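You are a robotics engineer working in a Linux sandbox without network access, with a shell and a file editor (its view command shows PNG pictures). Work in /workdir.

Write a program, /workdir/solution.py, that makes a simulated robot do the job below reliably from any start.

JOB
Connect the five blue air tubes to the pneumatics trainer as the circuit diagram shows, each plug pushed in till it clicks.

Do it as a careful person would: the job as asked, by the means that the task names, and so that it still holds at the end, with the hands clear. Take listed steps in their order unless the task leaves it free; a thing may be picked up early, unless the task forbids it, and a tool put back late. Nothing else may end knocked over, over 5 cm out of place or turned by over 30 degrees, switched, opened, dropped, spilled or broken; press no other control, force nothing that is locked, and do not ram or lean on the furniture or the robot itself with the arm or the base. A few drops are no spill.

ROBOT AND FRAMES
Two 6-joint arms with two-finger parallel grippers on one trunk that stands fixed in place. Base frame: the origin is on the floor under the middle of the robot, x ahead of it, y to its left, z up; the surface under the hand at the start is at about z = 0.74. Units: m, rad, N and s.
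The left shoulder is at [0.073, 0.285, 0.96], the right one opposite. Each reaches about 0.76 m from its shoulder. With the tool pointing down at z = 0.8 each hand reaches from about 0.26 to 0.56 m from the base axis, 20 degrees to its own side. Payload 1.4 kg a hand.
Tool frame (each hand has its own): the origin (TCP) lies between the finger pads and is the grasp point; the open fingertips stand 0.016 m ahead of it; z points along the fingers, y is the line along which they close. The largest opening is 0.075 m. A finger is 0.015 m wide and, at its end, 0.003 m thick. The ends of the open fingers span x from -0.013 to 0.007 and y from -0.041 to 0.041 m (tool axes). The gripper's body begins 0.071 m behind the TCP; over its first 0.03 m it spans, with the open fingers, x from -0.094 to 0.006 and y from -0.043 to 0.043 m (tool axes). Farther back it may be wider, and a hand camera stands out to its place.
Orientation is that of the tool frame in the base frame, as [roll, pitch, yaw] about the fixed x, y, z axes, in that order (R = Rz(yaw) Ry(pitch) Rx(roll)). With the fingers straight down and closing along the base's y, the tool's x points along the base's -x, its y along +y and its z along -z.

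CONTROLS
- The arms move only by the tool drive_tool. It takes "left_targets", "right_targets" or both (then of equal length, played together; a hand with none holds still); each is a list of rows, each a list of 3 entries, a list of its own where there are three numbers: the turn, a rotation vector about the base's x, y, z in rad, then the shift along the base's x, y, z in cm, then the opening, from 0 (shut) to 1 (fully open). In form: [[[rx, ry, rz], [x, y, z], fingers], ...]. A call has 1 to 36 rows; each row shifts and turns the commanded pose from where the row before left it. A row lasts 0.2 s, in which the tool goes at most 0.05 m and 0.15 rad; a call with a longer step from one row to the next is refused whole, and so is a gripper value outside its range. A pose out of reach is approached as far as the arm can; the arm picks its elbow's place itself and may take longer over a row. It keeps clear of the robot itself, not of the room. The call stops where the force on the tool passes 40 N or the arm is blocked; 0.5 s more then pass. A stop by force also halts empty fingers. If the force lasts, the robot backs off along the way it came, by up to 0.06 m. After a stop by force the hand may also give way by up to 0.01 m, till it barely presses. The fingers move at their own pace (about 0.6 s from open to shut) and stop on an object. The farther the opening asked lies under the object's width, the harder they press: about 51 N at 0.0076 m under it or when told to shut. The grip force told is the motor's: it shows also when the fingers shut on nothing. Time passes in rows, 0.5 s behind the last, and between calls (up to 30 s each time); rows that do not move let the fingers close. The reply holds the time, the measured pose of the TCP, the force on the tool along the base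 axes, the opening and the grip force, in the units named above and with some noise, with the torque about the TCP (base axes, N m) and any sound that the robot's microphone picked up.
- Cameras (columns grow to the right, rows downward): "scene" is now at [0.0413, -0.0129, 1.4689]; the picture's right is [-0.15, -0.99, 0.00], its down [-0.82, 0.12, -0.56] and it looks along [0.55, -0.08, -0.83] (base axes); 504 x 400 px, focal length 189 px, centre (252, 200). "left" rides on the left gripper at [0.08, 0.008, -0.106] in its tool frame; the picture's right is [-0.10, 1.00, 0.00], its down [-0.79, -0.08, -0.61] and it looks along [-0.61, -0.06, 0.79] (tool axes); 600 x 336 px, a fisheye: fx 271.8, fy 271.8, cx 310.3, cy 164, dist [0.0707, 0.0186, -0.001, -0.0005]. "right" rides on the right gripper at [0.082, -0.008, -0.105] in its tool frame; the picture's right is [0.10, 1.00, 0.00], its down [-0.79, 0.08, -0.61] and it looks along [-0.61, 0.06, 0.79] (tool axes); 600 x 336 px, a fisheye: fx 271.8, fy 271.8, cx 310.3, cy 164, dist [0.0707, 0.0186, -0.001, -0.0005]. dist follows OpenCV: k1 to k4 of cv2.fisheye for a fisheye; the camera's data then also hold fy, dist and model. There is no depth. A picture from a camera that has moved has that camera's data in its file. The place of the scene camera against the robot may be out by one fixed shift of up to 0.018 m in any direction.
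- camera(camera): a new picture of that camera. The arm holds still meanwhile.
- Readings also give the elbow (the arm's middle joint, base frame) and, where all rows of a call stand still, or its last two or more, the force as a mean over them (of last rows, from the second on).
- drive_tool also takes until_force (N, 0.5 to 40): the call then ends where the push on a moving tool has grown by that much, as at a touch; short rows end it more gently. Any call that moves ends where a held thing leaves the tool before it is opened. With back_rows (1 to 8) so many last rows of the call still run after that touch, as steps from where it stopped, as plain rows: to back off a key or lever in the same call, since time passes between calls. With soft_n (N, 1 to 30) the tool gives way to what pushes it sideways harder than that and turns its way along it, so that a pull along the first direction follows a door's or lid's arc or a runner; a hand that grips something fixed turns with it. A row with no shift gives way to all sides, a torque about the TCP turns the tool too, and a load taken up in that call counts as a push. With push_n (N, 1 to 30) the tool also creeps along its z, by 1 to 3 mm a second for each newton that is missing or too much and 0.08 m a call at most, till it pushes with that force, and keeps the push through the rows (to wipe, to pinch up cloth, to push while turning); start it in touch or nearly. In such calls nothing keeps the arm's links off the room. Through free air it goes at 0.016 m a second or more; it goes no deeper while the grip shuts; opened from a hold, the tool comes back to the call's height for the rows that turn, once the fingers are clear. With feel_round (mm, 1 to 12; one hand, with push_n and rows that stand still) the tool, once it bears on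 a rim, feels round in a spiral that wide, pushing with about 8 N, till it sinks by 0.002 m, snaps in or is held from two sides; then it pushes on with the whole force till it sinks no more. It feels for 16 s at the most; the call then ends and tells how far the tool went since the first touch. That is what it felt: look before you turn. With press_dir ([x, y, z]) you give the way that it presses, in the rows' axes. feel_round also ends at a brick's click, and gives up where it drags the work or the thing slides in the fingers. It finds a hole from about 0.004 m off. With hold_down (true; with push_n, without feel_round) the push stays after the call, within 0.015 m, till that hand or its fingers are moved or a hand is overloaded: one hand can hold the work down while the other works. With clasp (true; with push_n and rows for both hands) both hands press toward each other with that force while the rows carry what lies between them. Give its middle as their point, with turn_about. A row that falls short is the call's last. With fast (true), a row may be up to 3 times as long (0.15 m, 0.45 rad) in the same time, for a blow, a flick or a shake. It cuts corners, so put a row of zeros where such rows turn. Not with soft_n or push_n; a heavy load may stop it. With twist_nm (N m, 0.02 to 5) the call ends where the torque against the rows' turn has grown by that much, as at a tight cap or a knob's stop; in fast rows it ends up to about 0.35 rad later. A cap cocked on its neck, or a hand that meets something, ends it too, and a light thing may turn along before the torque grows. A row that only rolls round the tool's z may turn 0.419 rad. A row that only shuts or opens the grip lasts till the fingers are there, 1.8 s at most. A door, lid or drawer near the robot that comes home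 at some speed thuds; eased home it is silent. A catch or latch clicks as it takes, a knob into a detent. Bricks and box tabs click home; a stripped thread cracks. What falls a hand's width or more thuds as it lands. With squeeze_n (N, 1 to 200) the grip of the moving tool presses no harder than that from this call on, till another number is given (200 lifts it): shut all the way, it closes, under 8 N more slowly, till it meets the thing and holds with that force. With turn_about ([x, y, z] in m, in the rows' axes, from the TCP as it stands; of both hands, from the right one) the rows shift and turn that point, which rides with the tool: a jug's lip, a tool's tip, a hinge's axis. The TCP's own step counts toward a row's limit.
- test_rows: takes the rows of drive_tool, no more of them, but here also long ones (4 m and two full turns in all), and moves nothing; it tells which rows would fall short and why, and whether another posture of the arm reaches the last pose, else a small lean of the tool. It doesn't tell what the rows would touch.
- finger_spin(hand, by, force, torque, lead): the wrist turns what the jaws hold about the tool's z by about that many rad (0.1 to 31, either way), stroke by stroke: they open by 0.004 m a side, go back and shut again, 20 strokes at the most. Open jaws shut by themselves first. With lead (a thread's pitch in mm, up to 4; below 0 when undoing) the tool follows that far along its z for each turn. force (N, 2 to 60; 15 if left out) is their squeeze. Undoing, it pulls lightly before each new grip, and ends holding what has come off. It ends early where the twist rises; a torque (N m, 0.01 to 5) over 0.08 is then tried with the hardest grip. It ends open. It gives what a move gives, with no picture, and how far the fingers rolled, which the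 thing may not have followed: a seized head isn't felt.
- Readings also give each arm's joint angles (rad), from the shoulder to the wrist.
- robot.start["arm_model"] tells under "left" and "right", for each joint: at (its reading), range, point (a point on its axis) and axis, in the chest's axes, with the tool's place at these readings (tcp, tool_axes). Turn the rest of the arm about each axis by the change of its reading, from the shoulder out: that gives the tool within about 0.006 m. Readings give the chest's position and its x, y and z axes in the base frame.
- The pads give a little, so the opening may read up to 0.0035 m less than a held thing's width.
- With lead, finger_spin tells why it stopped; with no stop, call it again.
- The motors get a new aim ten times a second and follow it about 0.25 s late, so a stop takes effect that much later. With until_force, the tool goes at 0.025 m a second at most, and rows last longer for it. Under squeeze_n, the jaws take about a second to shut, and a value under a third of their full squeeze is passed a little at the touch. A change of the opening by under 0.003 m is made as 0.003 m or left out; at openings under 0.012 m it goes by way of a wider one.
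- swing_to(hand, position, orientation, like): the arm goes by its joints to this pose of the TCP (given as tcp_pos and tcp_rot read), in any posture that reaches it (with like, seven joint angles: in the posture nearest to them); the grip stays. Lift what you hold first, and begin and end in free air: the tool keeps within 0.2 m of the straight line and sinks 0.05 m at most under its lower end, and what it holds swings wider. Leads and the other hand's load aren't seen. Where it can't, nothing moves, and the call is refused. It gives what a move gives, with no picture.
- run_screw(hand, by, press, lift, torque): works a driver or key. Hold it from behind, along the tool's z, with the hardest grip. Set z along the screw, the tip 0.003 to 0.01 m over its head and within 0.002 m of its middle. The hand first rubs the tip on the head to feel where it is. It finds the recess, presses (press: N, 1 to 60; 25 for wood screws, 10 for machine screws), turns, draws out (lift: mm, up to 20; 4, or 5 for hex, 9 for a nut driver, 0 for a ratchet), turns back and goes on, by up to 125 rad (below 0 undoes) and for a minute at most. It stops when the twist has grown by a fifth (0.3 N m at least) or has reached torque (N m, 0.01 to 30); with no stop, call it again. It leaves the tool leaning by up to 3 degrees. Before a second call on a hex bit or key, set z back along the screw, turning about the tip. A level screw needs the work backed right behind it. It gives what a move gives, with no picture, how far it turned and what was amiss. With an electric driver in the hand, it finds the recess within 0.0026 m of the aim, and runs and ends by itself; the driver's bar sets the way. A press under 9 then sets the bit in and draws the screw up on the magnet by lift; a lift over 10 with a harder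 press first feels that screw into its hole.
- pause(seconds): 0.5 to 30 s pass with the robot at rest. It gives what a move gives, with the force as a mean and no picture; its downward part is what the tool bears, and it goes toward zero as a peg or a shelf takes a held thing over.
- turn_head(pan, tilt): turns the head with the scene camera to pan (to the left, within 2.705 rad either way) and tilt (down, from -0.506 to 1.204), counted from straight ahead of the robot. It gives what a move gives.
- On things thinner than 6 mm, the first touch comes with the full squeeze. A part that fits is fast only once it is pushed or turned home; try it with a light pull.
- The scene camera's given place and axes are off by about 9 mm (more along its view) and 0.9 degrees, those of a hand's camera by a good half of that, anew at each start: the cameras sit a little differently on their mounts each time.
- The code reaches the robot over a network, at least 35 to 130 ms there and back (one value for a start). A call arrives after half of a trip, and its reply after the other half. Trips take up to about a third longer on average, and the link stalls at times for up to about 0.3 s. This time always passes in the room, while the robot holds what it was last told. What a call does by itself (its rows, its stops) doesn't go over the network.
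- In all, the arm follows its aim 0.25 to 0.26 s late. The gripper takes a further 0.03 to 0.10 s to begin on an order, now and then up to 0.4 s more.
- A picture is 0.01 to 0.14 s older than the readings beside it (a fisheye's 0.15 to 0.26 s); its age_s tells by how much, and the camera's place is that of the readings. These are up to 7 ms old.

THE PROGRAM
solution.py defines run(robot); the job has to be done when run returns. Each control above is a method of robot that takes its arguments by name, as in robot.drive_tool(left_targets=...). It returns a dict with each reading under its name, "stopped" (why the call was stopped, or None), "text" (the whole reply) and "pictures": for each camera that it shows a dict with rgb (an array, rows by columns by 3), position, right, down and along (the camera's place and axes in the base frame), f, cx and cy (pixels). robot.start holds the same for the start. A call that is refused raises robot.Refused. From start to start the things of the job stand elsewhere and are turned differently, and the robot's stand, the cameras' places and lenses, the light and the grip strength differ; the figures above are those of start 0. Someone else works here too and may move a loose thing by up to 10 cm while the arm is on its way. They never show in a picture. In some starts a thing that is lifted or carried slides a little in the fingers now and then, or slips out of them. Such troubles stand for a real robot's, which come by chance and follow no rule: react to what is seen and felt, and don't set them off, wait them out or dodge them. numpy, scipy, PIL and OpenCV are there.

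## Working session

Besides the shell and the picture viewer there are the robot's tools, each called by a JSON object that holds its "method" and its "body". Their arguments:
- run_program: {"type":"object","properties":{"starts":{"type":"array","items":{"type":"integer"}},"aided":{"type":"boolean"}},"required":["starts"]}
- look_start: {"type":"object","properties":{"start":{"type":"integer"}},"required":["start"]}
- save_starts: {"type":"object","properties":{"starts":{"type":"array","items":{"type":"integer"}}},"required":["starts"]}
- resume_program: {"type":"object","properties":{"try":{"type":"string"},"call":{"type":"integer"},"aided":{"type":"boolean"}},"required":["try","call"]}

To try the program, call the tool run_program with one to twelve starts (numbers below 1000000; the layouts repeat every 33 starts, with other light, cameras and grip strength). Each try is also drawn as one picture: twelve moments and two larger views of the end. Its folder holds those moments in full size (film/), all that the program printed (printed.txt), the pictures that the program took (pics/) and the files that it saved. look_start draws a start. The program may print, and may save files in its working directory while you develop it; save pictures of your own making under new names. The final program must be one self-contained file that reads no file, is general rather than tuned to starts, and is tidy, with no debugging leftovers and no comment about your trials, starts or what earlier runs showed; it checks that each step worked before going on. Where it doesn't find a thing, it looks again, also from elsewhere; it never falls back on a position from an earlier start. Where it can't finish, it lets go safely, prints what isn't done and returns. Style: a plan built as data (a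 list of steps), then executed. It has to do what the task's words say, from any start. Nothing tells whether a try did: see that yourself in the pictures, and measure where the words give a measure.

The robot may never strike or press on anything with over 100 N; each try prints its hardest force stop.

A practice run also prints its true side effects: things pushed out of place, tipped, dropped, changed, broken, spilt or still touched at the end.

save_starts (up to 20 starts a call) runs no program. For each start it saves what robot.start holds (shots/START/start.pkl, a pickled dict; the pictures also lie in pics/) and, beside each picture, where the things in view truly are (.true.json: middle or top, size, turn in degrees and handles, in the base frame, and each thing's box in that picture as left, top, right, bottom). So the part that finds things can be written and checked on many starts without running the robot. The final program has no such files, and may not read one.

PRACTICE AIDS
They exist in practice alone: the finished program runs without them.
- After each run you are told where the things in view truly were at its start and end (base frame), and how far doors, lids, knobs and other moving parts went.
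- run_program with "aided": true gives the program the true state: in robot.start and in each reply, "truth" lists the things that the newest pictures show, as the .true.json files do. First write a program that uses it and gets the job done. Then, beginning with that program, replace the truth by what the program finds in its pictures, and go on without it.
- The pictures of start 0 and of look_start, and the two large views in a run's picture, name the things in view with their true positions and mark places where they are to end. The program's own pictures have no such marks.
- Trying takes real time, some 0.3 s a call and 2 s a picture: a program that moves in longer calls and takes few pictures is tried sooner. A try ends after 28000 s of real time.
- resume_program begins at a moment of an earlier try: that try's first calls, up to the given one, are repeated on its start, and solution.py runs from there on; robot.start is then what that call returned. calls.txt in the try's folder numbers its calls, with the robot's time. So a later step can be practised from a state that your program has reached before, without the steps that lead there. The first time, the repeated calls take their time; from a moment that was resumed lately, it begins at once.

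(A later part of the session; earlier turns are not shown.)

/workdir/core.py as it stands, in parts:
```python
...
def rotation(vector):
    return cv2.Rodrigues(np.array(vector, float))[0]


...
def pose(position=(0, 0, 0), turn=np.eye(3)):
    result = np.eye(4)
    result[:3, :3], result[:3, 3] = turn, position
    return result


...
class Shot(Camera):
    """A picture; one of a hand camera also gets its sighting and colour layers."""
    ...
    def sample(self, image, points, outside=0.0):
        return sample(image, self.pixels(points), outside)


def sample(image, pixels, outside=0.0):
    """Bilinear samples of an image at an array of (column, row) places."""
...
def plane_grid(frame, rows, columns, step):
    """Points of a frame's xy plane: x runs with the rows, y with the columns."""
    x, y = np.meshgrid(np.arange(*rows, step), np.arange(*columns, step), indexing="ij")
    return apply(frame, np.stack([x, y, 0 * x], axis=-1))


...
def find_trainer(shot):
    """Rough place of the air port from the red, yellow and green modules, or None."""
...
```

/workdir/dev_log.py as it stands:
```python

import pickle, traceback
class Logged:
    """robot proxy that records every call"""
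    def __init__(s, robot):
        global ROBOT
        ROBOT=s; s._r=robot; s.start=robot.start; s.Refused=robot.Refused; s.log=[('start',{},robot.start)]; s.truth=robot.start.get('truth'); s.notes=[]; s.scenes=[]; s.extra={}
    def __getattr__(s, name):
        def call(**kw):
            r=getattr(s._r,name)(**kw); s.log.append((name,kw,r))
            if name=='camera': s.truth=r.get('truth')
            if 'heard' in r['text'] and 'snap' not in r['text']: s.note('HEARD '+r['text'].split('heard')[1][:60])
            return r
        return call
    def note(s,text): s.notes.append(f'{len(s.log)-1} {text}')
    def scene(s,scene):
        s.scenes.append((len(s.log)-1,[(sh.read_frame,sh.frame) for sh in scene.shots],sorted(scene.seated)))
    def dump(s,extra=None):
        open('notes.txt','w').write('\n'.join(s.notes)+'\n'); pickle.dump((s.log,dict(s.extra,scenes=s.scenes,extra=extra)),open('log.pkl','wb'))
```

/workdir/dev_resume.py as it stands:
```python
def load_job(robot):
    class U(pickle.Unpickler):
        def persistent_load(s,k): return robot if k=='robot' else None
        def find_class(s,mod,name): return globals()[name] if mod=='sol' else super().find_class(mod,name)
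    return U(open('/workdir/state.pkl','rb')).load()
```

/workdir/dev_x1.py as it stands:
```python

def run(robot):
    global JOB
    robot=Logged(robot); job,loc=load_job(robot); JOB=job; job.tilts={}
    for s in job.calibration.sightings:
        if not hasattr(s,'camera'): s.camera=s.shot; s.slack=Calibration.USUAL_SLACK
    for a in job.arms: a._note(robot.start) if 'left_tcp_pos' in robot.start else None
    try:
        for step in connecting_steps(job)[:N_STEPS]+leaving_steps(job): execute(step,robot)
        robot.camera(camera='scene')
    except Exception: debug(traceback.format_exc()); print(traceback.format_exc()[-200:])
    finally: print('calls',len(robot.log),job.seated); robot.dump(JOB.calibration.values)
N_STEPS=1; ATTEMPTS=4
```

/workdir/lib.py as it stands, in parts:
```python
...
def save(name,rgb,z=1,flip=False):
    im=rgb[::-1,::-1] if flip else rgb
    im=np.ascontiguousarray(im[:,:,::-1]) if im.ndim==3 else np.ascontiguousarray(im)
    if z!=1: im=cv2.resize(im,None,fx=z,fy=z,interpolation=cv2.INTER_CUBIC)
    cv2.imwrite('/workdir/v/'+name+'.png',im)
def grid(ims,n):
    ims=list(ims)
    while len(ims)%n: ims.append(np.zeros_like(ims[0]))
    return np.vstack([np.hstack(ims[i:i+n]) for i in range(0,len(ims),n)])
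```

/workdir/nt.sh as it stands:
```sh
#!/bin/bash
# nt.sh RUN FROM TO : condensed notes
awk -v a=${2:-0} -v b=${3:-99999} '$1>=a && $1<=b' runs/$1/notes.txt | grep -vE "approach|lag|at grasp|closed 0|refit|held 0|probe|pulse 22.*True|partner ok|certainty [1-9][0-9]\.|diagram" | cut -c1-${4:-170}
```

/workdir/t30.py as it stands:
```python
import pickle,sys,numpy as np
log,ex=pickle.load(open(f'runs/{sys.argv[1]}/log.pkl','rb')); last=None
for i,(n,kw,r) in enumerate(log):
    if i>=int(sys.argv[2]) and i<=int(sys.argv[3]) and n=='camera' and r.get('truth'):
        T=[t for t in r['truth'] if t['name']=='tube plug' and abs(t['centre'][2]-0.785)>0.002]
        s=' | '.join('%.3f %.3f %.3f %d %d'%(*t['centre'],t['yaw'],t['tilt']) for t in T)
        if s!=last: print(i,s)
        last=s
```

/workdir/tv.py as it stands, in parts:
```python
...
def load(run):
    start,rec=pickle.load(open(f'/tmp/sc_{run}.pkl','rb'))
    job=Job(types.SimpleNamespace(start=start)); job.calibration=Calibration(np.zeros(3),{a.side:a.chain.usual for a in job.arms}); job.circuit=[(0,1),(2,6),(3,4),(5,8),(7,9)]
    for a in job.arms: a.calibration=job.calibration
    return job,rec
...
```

```bash
cd /workdir; export OMP_NUM_THREADS=1 OPENBLAS_NUM_THREADS=1; ./nt.sh 027_start19 0 9999 150 | grep -v -E "options|certainty" | head; python3 t30.py 027_start19 0 300|head -3; sed -n '171,174p' runs/023_start3/calls.txt; python3 mkstate.py 023_start3 173; sed -i 's/N_STEPS=1; ATTEMPTS=4/N_STEPS=1; ATTEMPTS=7/' dev_x1.py; ./build.sh dev_log.py dev_resume.py dev_x1.py
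```

```text
1 resync [  8.5  -3.6   1.3  -2.1 -18.4  -7.9]
9 GRASP [7, 9] right None [-0.182 -0.401  0.006] 0.0471 0.0 -0.0 0.03 4.0712 (3, array([ 0.09, -0.12,  0.  ,  0.  ,  0.  ,  0.  ]))
15 closed on tube 0.0053
55 GRASP [7, 9] right 7 [-0.052 -0.519  0.007] 0.0719 0.45 -0.01 0.03 0.3497 None
92 GRASP [7, 9] right 9 [-0.101 -0.552  0.005] -0.8324 0.45 -0.01 0.03 0.0 None
118 pulse 22 [ 0.7  1.2 -1. ] False
3 0.353 -0.194 0.750 102 91
49 0.449 -0.362 0.746 108 92 | 0.438 -0.314 0.746 94 92
71 0.357 -0.320 0.746 72 90 | 0.360 -0.203 0.805 89 83
171 206.4 s drive_tool
172 207.3 s drive_tool
173 209.7 s drive_tool
174 209.8 s camera
seated 3 calls 174
691513 {0, 1, 3}
```

{"method": "resume_program", "body": {"try": "023_start3", "call": 173, "aided": true}}

```text
start 3: the program ran to its end; ended at 327 s after 87 calls; force stops 0; side effects: none; picture: runs/028_start3/film.png
truly, at the start (base frame, m): blue air tube middle [0.392, 0.38, 0.744]; tube plug middle [0.506, 0.379, 0.746], turned -112.0 degrees; tube plug middle [0.474, 0.301, 0.746], turned -112.0 degrees; blue air tube middle [0.26, 0.044, 0.743]; tube plug middle [0.368, 0.078, 0.746], turned -94.0 degrees; tube plug middle [0.363, -0.005, 0.746], turned -94.0 degrees; blue air tube middle [0.409, -0.044, 0.754]; tube plug middle [0.503, 0.022, 0.746], turned -82.0 degrees; tube plug middle [0.516, -0.061, 0.746], turned -81.0 degrees; blue air tube middle [0.326, -0.082, 0.744]; tube plug middle [0.44, -0.075, 0.746], turned -108.0 degrees; tube plug middle [0.413, -0.155, 0.746], turned -108.0 degrees; blue air tube middle [0.35, -0.301, 0.744]; tube plug middle [0.448, -0.242, 0.746], turned -81.0 degrees; tube plug middle [0.461, -0.325, 0.746], turned -81.0 degrees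; teal t-shirt middle [0.448, -0.791, 0.77], its own corners (two of the hem, then the upper outer ends) [[0.37, -0.77, 0.742], [0.437, -0.819, 0.744], [0.436, -0.876, 0.741], [0.393, -0.701, 0.741]], the middle of its top edge [0.546, -0.815, 0.749], 17% lying open
truly, at the end (base frame, m): blue air tube middle [0.424, 0.266, 0.767]; tube plug middle [0.529, 0.305, 0.785], turned -90.0 degrees; tube plug middle [0.529, 0.225, 0.785], turned -90.0 degrees; blue air tube middle [0.425, 0.1, 0.764]; tube plug middle [0.529, 0.135, 0.784], turned -90.0 degrees; tube plug middle [0.528, 0.062, 0.784], turned -88.0 degrees; blue air tube middle [0.414, 0.024, 0.748]; tube plug middle [0.522, 0.076, 0.746], turned -93.0 degrees; tube plug middle [0.512, -0.039, 0.747], turned -105.0 degrees; blue air tube middle [0.322, -0.079, 0.744]; tube plug middle [0.438, -0.024, 0.746], turned -85.0 degrees; tube plug middle [0.41, -0.169, 0.746], turned -114.0 degrees; blue air tube middle [0.35, -0.301, 0.744]; tube plug middle [0.448, -0.242, 0.746], turned -81.0 degrees; tube plug middle [0.461, -0.325, 0.746], turned -81.0 degrees
calls 88 {0, 1, 3, 4}
```

{"method": "run_program", "body": {"starts": [36,37,38,39,41,44], "aided": true}}

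```text
start 36: the program ran to its end; ended at 712 s after 518 calls; force stops 0; side effects: none; picture: runs/029_start36/film.png
truly, at the start (base frame, m): blue air tube middle [0.392, 0.38, 0.744]; tube plug middle [0.506, 0.379, 0.746], turned -112.0 degrees; tube plug middle [0.474, 0.301, 0.746], turned -112.0 degrees; blue air tube middle [0.26, 0.044, 0.743]; tube plug middle [0.368, 0.078, 0.746], turned -94.0 degrees; tube plug middle [0.363, -0.005, 0.746], turned -94.0 degrees; blue air tube middle [0.409, -0.044, 0.754]; tube plug middle [0.503, 0.022, 0.746], turned -82.0 degrees; tube plug middle [0.516, -0.061, 0.746], turned -81.0 degrees; blue air tube middle [0.326, -0.082, 0.744]; tube plug middle [0.44, -0.075, 0.746], turned -108.0 degrees; tube plug middle [0.413, -0.155, 0.746], turned -108.0 degrees; blue air tube middle [0.35, -0.301, 0.744]; tube plug middle [0.448, -0.242, 0.746], turned -81.0 degrees; tube plug middle [0.461, -0.325, 0.746], turned -81.0 degrees; teal t-shirt middle [0.448, -0.791, 0.77], its own corners (two of the hem, then the upper outer ends) [[0.37, -0.77, 0.742], [0.437, -0.819, 0.744], [0.436, -0.876, 0.741], [0.393, -0.701, 0.741]], the middle of its top edge [0.546, -0.815, 0.749], 17% lying open
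truly, at the end (base frame, m): blue air tube middle [0.424, 0.265, 0.768]; tube plug middle [0.529, 0.305, 0.785], turned -90.0 degrees; tube plug middle [0.529, 0.225, 0.785], turned -90.0 degrees; blue air tube middle [0.425, 0.1, 0.764]; tube plug middle [0.529, 0.135, 0.784], turned -90.0 degrees; tube plug middle [0.529, 0.062, 0.784], turned -90.0 degrees; blue air tube middle [0.438, 0.057, 0.774]; tube plug middle [0.529, 0.179, 0.785], turned -87.0 degrees; tube plug middle [0.529, -0.052, 0.785], turned -92.0 degrees; blue air tube middle [0.43, -0.074, 0.773]; tube plug middle [0.529, 0.017, 0.785], turned -89.0 degrees; tube plug middle [0.529, -0.168, 0.785], turned -91.0 degrees; blue air tube middle [0.431, -0.194, 0.77]; tube plug middle [0.528, -0.098, 0.784], turned -88.0 degrees; tube plug middle [0.528, -0.292, 0.784], turned -90.0 degrees
All five tubes are connected.
calls 519

start 37: the program ran to its end; ended at 605 s after 463 calls; force stops 0; side effects: none; picture: runs/029_start37/film.png
truly, at the start (base frame, m): blue air tube middle [0.351, 0.393, 0.744]; tube plug middle [0.465, 0.388, 0.746], turned -114.0 degrees; tube plug middle [0.431, 0.311, 0.746], turned -114.0 degrees; blue air tube middle [0.317, 0.166, 0.744]; tube plug middle [0.403, 0.242, 0.746], turned -70.0 degrees; tube plug middle [0.431, 0.163, 0.746], turned -70.0 degrees; blue air tube middle [0.331, 0.038, 0.744]; tube plug middle [0.418, 0.113, 0.746], turned -69.0 degrees; tube plug middle [0.44, 0.044, 0.746], turned -65.0 degrees; blue air tube middle [0.252, -0.107, 0.746]; tube plug middle [0.349, -0.141, 0.749], turned 86.0 degrees; tube plug middle [0.334, -0.161, 0.747], turned 40.0 degrees; blue air tube middle [0.327, -0.291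, 0.744]; tube plug middle [0.395, -0.199, 0.746], turned -58.0 degrees; tube plug middle [0.439, -0.271, 0.746], turned -58.0 degrees; circuit diagram middle [0.651, 0.069, 0.873], turned -89.0 degrees
truly, at the end (base frame, m): blue air tube middle [0.374, 0.315, 0.766]; tube plug middle [0.479, 0.355, 0.784], turned -90.0 degrees; tube plug middle [0.479, 0.275, 0.784], turned -89.0 degrees; blue air tube middle [0.374, 0.154, 0.767]; tube plug middle [0.479, 0.185, 0.785], turned -92.0 degrees; tube plug middle [0.477, 0.113, 0.785], turned -93.0 degrees; blue air tube middle [0.388, 0.114, 0.771]; tube plug middle [0.479, 0.23, 0.785], turned -89.0 degrees; tube plug middle [0.479, -0.002, 0.785], turned -93.0 degrees; blue air tube middle [0.381, -0.026, 0.771]; tube plug middle [0.479, -0.118, 0.785], turned 89.0 degrees; tube plug middle [0.479, 0.067, 0.785], turned 91.0 degrees; blue air tube middle [0.381, -0.144, 0.774]; tube plug middle [0.478, -0.048, 0.784], turned -88.0 degrees; tube plug middle [0.479, -0.242, 0.785], turned -91.0 degrees; teal t-shirt middle [0.398, -0.741, 0.77], its own corners (two of the hem, then the upper outer ends) [[0.32, -0.72, 0.742], [0.387, -0.769, 0.744], [0.386, -0.826, 0.741], [0.343, -0.651, 0.741]], the middle of its top edge [0.496, -0.765, 0.749], 17% lying open
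All five tubes are connected.
calls 464

start 38: the program ran to its end; ended at 571 s after 462 calls; force stops 0; side effects: none; picture: runs/029_start38/film.png
truly, at the start (base frame, m): blue air tube middle [0.315, 0.283, 0.744]; tube plug middle [0.42, 0.328, 0.746], turned -88.0 degrees; tube plug middle [0.422, 0.244, 0.746], turned -88.0 degrees; blue air tube middle [0.32, 0.161, 0.744]; tube plug middle [0.429, 0.192, 0.746], turned -96.0 degrees; tube plug middle [0.421, 0.108, 0.746], turned -96.0 degrees; blue air tube middle [0.369, -0.045, 0.744]; tube plug middle [0.46, 0.024, 0.746], turned -75.0 degrees; tube plug middle [0.483, -0.057, 0.746], turned -75.0 degrees; blue air tube middle [0.257, -0.083, 0.744]; tube plug middle [0.359, -0.053, 0.747], turned -93.0 degrees; tube plug middle [0.363, -0.087, 0.751], turned -72.0 degrees; blue air tube middle [0.254, -0.145, 0.743]; tube plug middle [0.364, -0.163, 0.746], turned -121.0 degrees; tube plug middle [0.332, -0.227, 0.746], turned -115.0 degrees
truly, at the end (base frame, m): blue air tube middle [0.424, 0.264, 0.766]; tube plug middle [0.529, 0.305, 0.784], turned -91.0 degrees; tube plug middle [0.529, 0.225, 0.784], turned -90.0 degrees; blue air tube middle [0.424, 0.099, 0.769]; tube plug middle [0.529, 0.135, 0.785], turned -90.0 degrees; tube plug middle [0.529, 0.062, 0.785], turned -89.0 degrees; blue air tube middle [0.44, 0.065, 0.765]; tube plug middle [0.529, 0.179, 0.785], turned -88.0 degrees; tube plug middle [0.529, -0.052, 0.785], turned -91.0 degrees; blue air tube middle [0.431, -0.077, 0.765]; tube plug middle [0.529, 0.017, 0.785], turned -89.0 degrees; tube plug middle [0.529, -0.168, 0.785], turned -91.0 degrees; blue air tube middle [0.431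, -0.194, 0.769]; tube plug middle [0.528, -0.098, 0.784], turned -88.0 degrees; tube plug middle [0.528, -0.292, 0.784], turned -91.0 degrees
All five tubes are connected.
calls 463

start 39: the program ran to its end; ended at 726 s after 549 calls; force stops 0; side effects: none; picture: runs/029_start39/film.png
truly, at the start (base frame, m): blue air tube middle [0.319, 0.326, 0.744]; tube plug middle [0.429, 0.357, 0.746], turned -96.0 degrees; tube plug middle [0.419, 0.273, 0.746], turned -96.0 degrees; blue air tube middle [0.375, 0.234, 0.744]; tube plug middle [0.493, 0.255, 0.746], turned -109.0 degrees; tube plug middle [0.465, 0.176, 0.746], turned -109.0 degrees; blue air tube middle [0.377, 0.047, 0.744]; tube plug middle [0.489, 0.069, 0.746], turned -100.0 degrees; tube plug middle [0.474, -0.013, 0.746], turned -100.0 degrees; blue air tube middle [0.365, -0.137, 0.744]; tube plug middle [0.463, -0.08, 0.746], turned -80.0 degrees; tube plug middle [0.477, -0.159, 0.746], turned -81.0 degrees; blue air tube middle [0.287, -0.184, 0.746]; tube plug middle [0.365, -0.252, 0.747], turned -151.0 degrees; tube plug middle [0.354, -0.266, 0.746], turned -122.0 degrees; teal t-shirt middle [0.448, -0.741, 0.77], its own corners (two of the hem, then the upper outer ends) [[0.37, -0.72, 0.742], [0.437, -0.769, 0.744], [0.436, -0.826, 0.741], [0.393, -0.651, 0.741]], the middle of its top edge [0.546, -0.765, 0.749], 17% lying open
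truly, at the end (base frame, m): blue air tube middle [0.424, 0.316, 0.766]; tube plug middle [0.529, 0.355, 0.785], turned -90.0 degrees; tube plug middle [0.529, 0.275, 0.784], turned -90.0 degrees; blue air tube middle [0.426, 0.133, 0.764]; tube plug middle [0.529, 0.185, 0.784], turned -91.0 degrees; tube plug middle [0.528, 0.112, 0.784], turned -90.0 degrees; blue air tube middle [0.437, 0.115, 0.77]; tube plug middle [0.529, 0.229, 0.785], turned -88.0 degrees; tube plug middle [0.528, -0.002, 0.784], turned -94.0 degrees; blue air tube middle [0.43, -0.025, 0.769]; tube plug middle [0.529, 0.067, 0.784], turned -88.0 degrees; tube plug middle [0.529, -0.118, 0.785], turned -91.0 degrees; blue air tube middle [0.431, -0.144, 0.769]; tube plug middle [0.528, -0.048, 0.784], turned -88.0 degrees; tube plug middle [0.528, -0.242, 0.784], turned -91.0 degrees; teal t-shirt middle [0.448, -0.741, 0.77], its own corners (two of the hem, then the upper outer ends) [[0.37, -0.72, 0.742], [0.437, -0.769, 0.744], [0.436, -0.826, 0.741], [0.393, -0.651, 0.741]], the middle of its top edge [0.546, -0.765, 0.749], 17% lying open
All five tubes are connected.
calls 550

start 41: the program ran to its end; ended at 564 s after 470 calls; force stops 0; side effects: none; picture: runs/029_start41/film.png
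truly, at the start (base frame, m): blue air tube middle [0.319, 0.318, 0.744]; tube plug middle [0.433, 0.315, 0.746], turned -113.0 degrees; tube plug middle [0.4, 0.237, 0.746], turned -113.0 degrees; blue air tube middle [0.259, 0.027, 0.743]; tube plug middle [0.362, 0.073, 0.746], turned -84.0 degrees; tube plug middle [0.365, 0.017, 0.746], turned -74.0 degrees; blue air tube middle [0.382, 0.041, 0.747]; tube plug middle [0.498, 0.037, 0.746], turned -117.0 degrees; tube plug middle [0.456, -0.039, 0.746], turned -119.0 degrees; blue air tube middle [0.312, -0.08, 0.744]; tube plug middle [0.422, -0.102, 0.746], turned -123.0 degrees; tube plug middle [0.382, -0.173, 0.746], turned -123.0 degrees; blue air tube middle [0.315, -0.262, 0.744]; tube plug middle [0.423, -0.225, 0.746], turned -93.0 degrees; tube plug middle [0.42, -0.309, 0.746], turned -93.0 degrees; teal t-shirt middle [0.448, -0.791, 0.77], its own corners (two of the hem, then the upper outer ends) [[0.37, -0.77, 0.742], [0.437, -0.819, 0.744], [0.436, -0.876, 0.741], [0.393, -0.701, 0.741]], the middle of its top edge [0.546, -0.815, 0.749], 17% lying open
truly, at the end (base frame, m): blue air tube middle [0.424, 0.265, 0.766]; tube plug middle [0.529, 0.305, 0.785], turned -90.0 degrees; tube plug middle [0.529, 0.225, 0.784], turned -89.0 degrees; blue air tube middle [0.425, 0.1, 0.767]; tube plug middle [0.529, 0.135, 0.785], turned -90.0 degrees; tube plug middle [0.529, 0.063, 0.785], turned -91.0 degrees; blue air tube middle [0.438, 0.059, 0.771]; tube plug middle [0.529, 0.179, 0.784], turned -88.0 degrees; tube plug middle [0.529, -0.052, 0.785], turned -93.0 degrees; blue air tube middle [0.43, -0.074, 0.772]; tube plug middle [0.529, 0.017, 0.785], turned -90.0 degrees; tube plug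 middle [0.528, -0.168, 0.784], turned -91.0 degrees; blue air tube middle [0.431, -0.194, 0.771]; tube plug middle [0.529, -0.098, 0.785], turned -89.0 degrees; tube plug middle [0.528, -0.292, 0.785], turned -90.0 degrees
All five tubes are connected.
calls 471

start 44: the program ran to its end; ended at 599 s after 470 calls; force stops 0; side effects: none; picture: runs/029_start44/film.png
truly, at the start (base frame, m): blue air tube middle [0.338, 0.211, 0.744]; tube plug middle [0.4, 0.307, 0.746], turned -54.0 degrees; tube plug middle [0.449, 0.239, 0.746], turned -54.0 degrees; blue air tube middle [0.358, 0.094, 0.744]; tube plug middle [0.432, 0.181, 0.746], turned -62.0 degrees; tube plug middle [0.472, 0.107, 0.746], turned -62.0 degrees; blue air tube middle [0.342, -0.067, 0.744]; tube plug middle [0.399, 0.023, 0.746], turned -51.0 degrees; tube plug middle [0.414, 0.007, 0.746], turned -25.0 degrees; blue air tube middle [0.398, -0.194, 0.744]; tube plug middle [0.498, -0.144, 0.746], turned -86.0 degrees; tube plug middle [0.51, -0.232, 0.746], turned -89.0 degrees; blue air tube middle [0.34, -0.381, 0.744]; tube plug middle [0.412, -0.292, 0.746], turned -61.0 degrees; tube plug middle [0.453, -0.366, 0.746], turned -61.0 degrees
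truly, at the end (base frame, m): blue air tube middle [0.424, 0.265, 0.769]; tube plug middle [0.529, 0.305, 0.785], turned -90.0 degrees; tube plug middle [0.529, 0.225, 0.785], turned -90.0 degrees; blue air tube middle [0.425, 0.098, 0.764]; tube plug middle [0.529, 0.135, 0.784], turned -90.0 degrees; tube plug middle [0.529, 0.062, 0.785], turned -89.0 degrees; blue air tube middle [0.437, 0.065, 0.771]; tube plug middle [0.529, 0.18, 0.785], turned -88.0 degrees; tube plug middle [0.529, -0.052, 0.785], turned -92.0 degrees; blue air tube middle [0.43, -0.075, 0.77]; tube plug middle [0.529, 0.017, 0.785], turned -88.0 degrees; tube plug middle [0.529, -0.168, 0.785], turned -91.0 degrees; blue air tube middle [0.431, -0.194, 0.77]; tube plug middle [0.529, -0.098, 0.784], turned -88.0 degrees; tube plug middle [0.529, -0.292, 0.785], turned -90.0 degrees
All five tubes are connected.
calls 471
```

```bash
cd /workdir; sort -k2 -n /tmp/mem.log | tail -1; grep -h diagram runs/0{19,20,21,22,23,29}*/notes.txt | cut -d']' -f1 | cut -d' ' -f3- | sort | uniq -c; for s in 36 37 38 39 41 44; do echo "== $s"; ./nt.sh 029_start$s 0 9999 150 | grep -v -E "options|GRASP .* (left|right) [0-9]"; done; python3 - <<'E'
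import pickle,lib,cv2,numpy as np,json,glob,core as m
ims=[]
for s in range(33):
    st=pickle.load(open(f'shots/{s}/start.pkl','rb')); best=None
    for cam in ('scene','left','right'):
        sh=m.Shot(st['pictures'][cam]); 
        if cam=='scene': p=m.find_trainer(sh); scene=sh
    if p is None: p=np.array([0.52,0.3,0.785])
    board=m.pose(p+[0.157,-0.3,0.112],m.rotation((np.pi/2+m.DIAGRAM_LEAN)*m.Y_AXIS))
    pts=m.plane_grid(board,(-0.05,0.13),(-0.32,0.32),0.002)
    im=np.ascontiguousarray(scene.sample(scene.rgb,pts).astype(np.uint8)[:,::-1]); cv2.putText(im,str(s),(2,14),0,0.45,(255,0,0),1); ims.append(im)
lib.save('a',lib.grid(ims,5),1.1)
E
```

```text
18:14 1815 0.72
     17 [(0, 1), (2, 6), (3, 4), (5, 8), (7, 9)
== 36
76 pulse 22 [ 0.4 -0.5  0.1] False
166 GRASP [3, 4] right None [-0.192 -0.273  0.005] 1.9832 0.0 -0.0 0.03 0.9101 (2, array([ 0.03, -0.02,  0.  ,  0.  , -0.  ,  0.03]))
177 closed on tube 0.0053
193 certainty 0.0
193 PARTNER NOT FOUND [ 0.395 -0.027  0.746]
193 no grasp
201 certainty 0.0
201 PARTNER NOT FOUND [ 0.395 -0.027  0.746]
201 GRASP [3, 4] right None [-0.202 -0.216  0.005] 2.0632 0.0 0.0 0.03 -1.3681 (3, array([ 0.07, -0.08,  0.01,  0.  , -0.  ,  0.28]))
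212 closed on tube 0.0053
== 37
35 RARE 13 [ -2.7   0.2  -2.1  -1.8  -3.2 -10.2]
140 pulse 22 [ 4.6  0.1 -0.4] False
141 pulse 26 [ 9.1 -0.2 -0.1] True
227 certainty 0.0
227 PARTNER NOT FOUND [0.427 0.128 0.746]
227 no grasp
235 GRASP [6, 2] left None [-0.134 -0.267  0.005] -2.5896 0.0 -0.0 0.019 1.7028 (2, array([-0.05, -0.  ,  0.  ,  0.  ,  0.  ,  0.54]))
241 closed on tube 0.0054
282 pulse 22 [ 3.4 -1.  -2.2] False
283 stopped left stopped in row 9 (left hand): the arm was blocked; the commanded pose is now the measured one
283 pulse 26 [ 7.8 -1.5 -2.2] True
287 resync [  8.3   4.    4.4   5.8 -34.3  -2.2]
== 38
240 RARE 3 [-1.7 -0.3  0.1 -7.   4.4 -1.5]
304 pulse 22 [ 4.2 -0.7 -0.5] False
305 stopped right stopped in row 10 (right hand): the arm was blocked; the commanded pose is now the measured one
305 pulse 26 [ 7.   0.2 -0.5] True
310 RARE 2 [-3.4 -0.1  0.2  8.   7.   1.6]
436 pulse 22 [ 4.3  0.  -0.7] False
437 stopped right stopped in row 9 (right hand): the arm was blocked; the commanded pose is now the measured one
437 pulse 26 [ 6.4  0.6 -2. ] True
442 resync [  8.4  -2.2   5.5 -10.6 -39.7  -0.2]
== 39
68 pulse 22 [ 3.  -0.2  0.8] False
69 stopped left stopped in row 9 (left hand): the arm was blocked; the commanded pose is now the measured one
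69 pulse 26 [ 5.6  0.3 -0.2] True
80 GRASP [0, 1] left None [-0.146 -0.072  0.005] -0.2545 0.0 -0.0 0.019 2.0513 (2, array([-0.03,  0.01,  0.  ,  0.  ,  0.  , -0.43]))
92 closed on tube 0.0053
107 GRASP [0, 1] left None [-0.118 -0.091  0.005] -0.466 0.0 -0.0 0.019 1.2333 (2, array([0.03, 0.  , 0.  , 0.  , 0.  , 0.32]))
113 closed on tube 0.0053
190 pulse 22 [ 4.  -0.3  0.1] False
191 stopped left stopped in row 9 (left hand): the arm was blocked; the commanded pose is now the measured one
191 pulse 26 [ 5.6 -0.4 -0.8] True
196 resync [  8.    4.    3.1  10.8 -31.3   5.7]
227 pulse 22 [ 4.7 -0.1 -0.2] False
228 pulse 26 [ 8.3 -0.4 -0.6] True
279 certainty 0.0
279 PARTNER NOT FOUND [0.49  0.117 0.746]
279 no grasp
287 certainty 0.0
287 PARTNER NOT FOUND [0.49  0.117 0.746]
287 GRASP [6, 2] left None [-0.171 -0.287  0.005] -2.7008 0.0 0.0 0.03 -1.3161 (3, array([0.04, 0.06, 0.01, 0.  , 0.  , 0.36]))
293 closed on tube 0.0053
313 GRASP [6, 2] left None [-0.179 -0.278  0.007] -2.2185 0.0 -0.0 0.03 3.3651 (2, array([-0.03, -0.07,  0.  ,  0.  ,  0.  ,  0.81]))
319 closed on tube 0.0053
== 41
67 pulse 22 [ 0.4 -0.4  0.4] False
318 RARE 2 [  5.    0.4  -0.9 -12.   -5.1  -3.5]
== 44
109 pulse 22 [ 4.7 -0.9 -1.4] False
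110 stopped left stopped in row 9 (left hand): the arm was blocked; the commanded pose is now the measured one
110 pulse 26 [ 7.1 -0.9 -1.7] True
114 resync [  8.3   2.6   4.8   8.7 -36.3   8.2]
233 RARE 4 [-3.2 -0.   0.3  7.4  0.6  1.1]
357 pulse 22 [ 1.   0.5 -1.3] False
440 pulse 22 [ 0.1 -0.5  0.3] Falsegrep: runs/021*/notes.txt: No such file or directory
```

View /workdir/v/a.png

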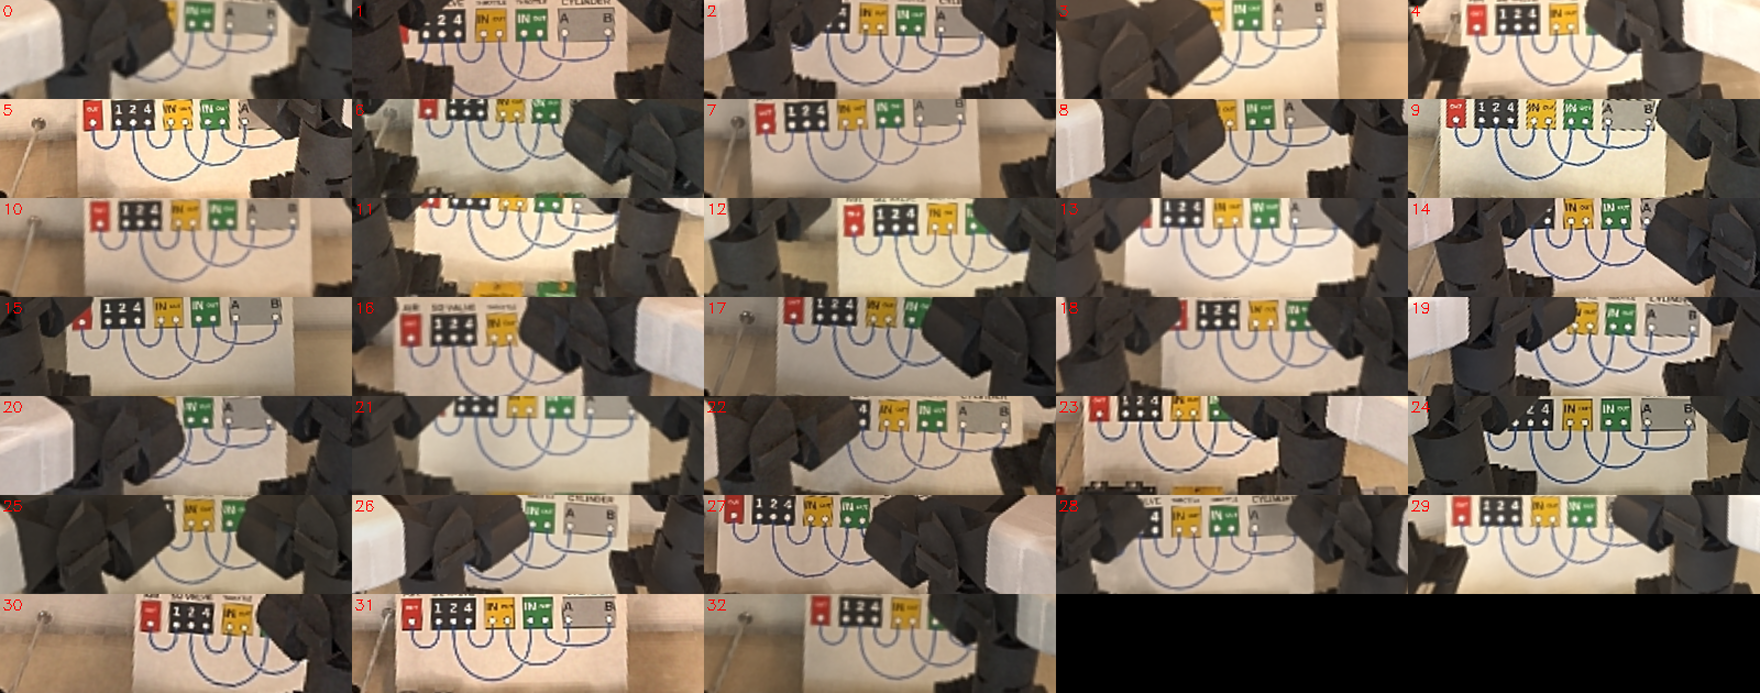

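```bash
cd /workdir; cat > rep.sh <<'E'
#!/bin/bash
# rep.sh RUNPREFIX : near-misses of every start of a batch
for d in runs/$1_start*; do r=${d#runs/}; echo "== $r $(tail -2 $d/printed.txt | tr '\n' ' ')"; ./nt.sh $r 0 9999 ${2:-125} | grep -v -E "options|GRASP .* (left|right) [0-9]|RARE|resync|closed on tube 0.005|certainty 0.0|no grasp|pulse 26.*True|pulse 22 \[ ?[3-6]\.|stopped .* in row (8|9|10) .*blocked" | sed -E 's/ +/ /g; s/array//'; done
E
chmod +x rep.sh
```

```text
(no output)
```

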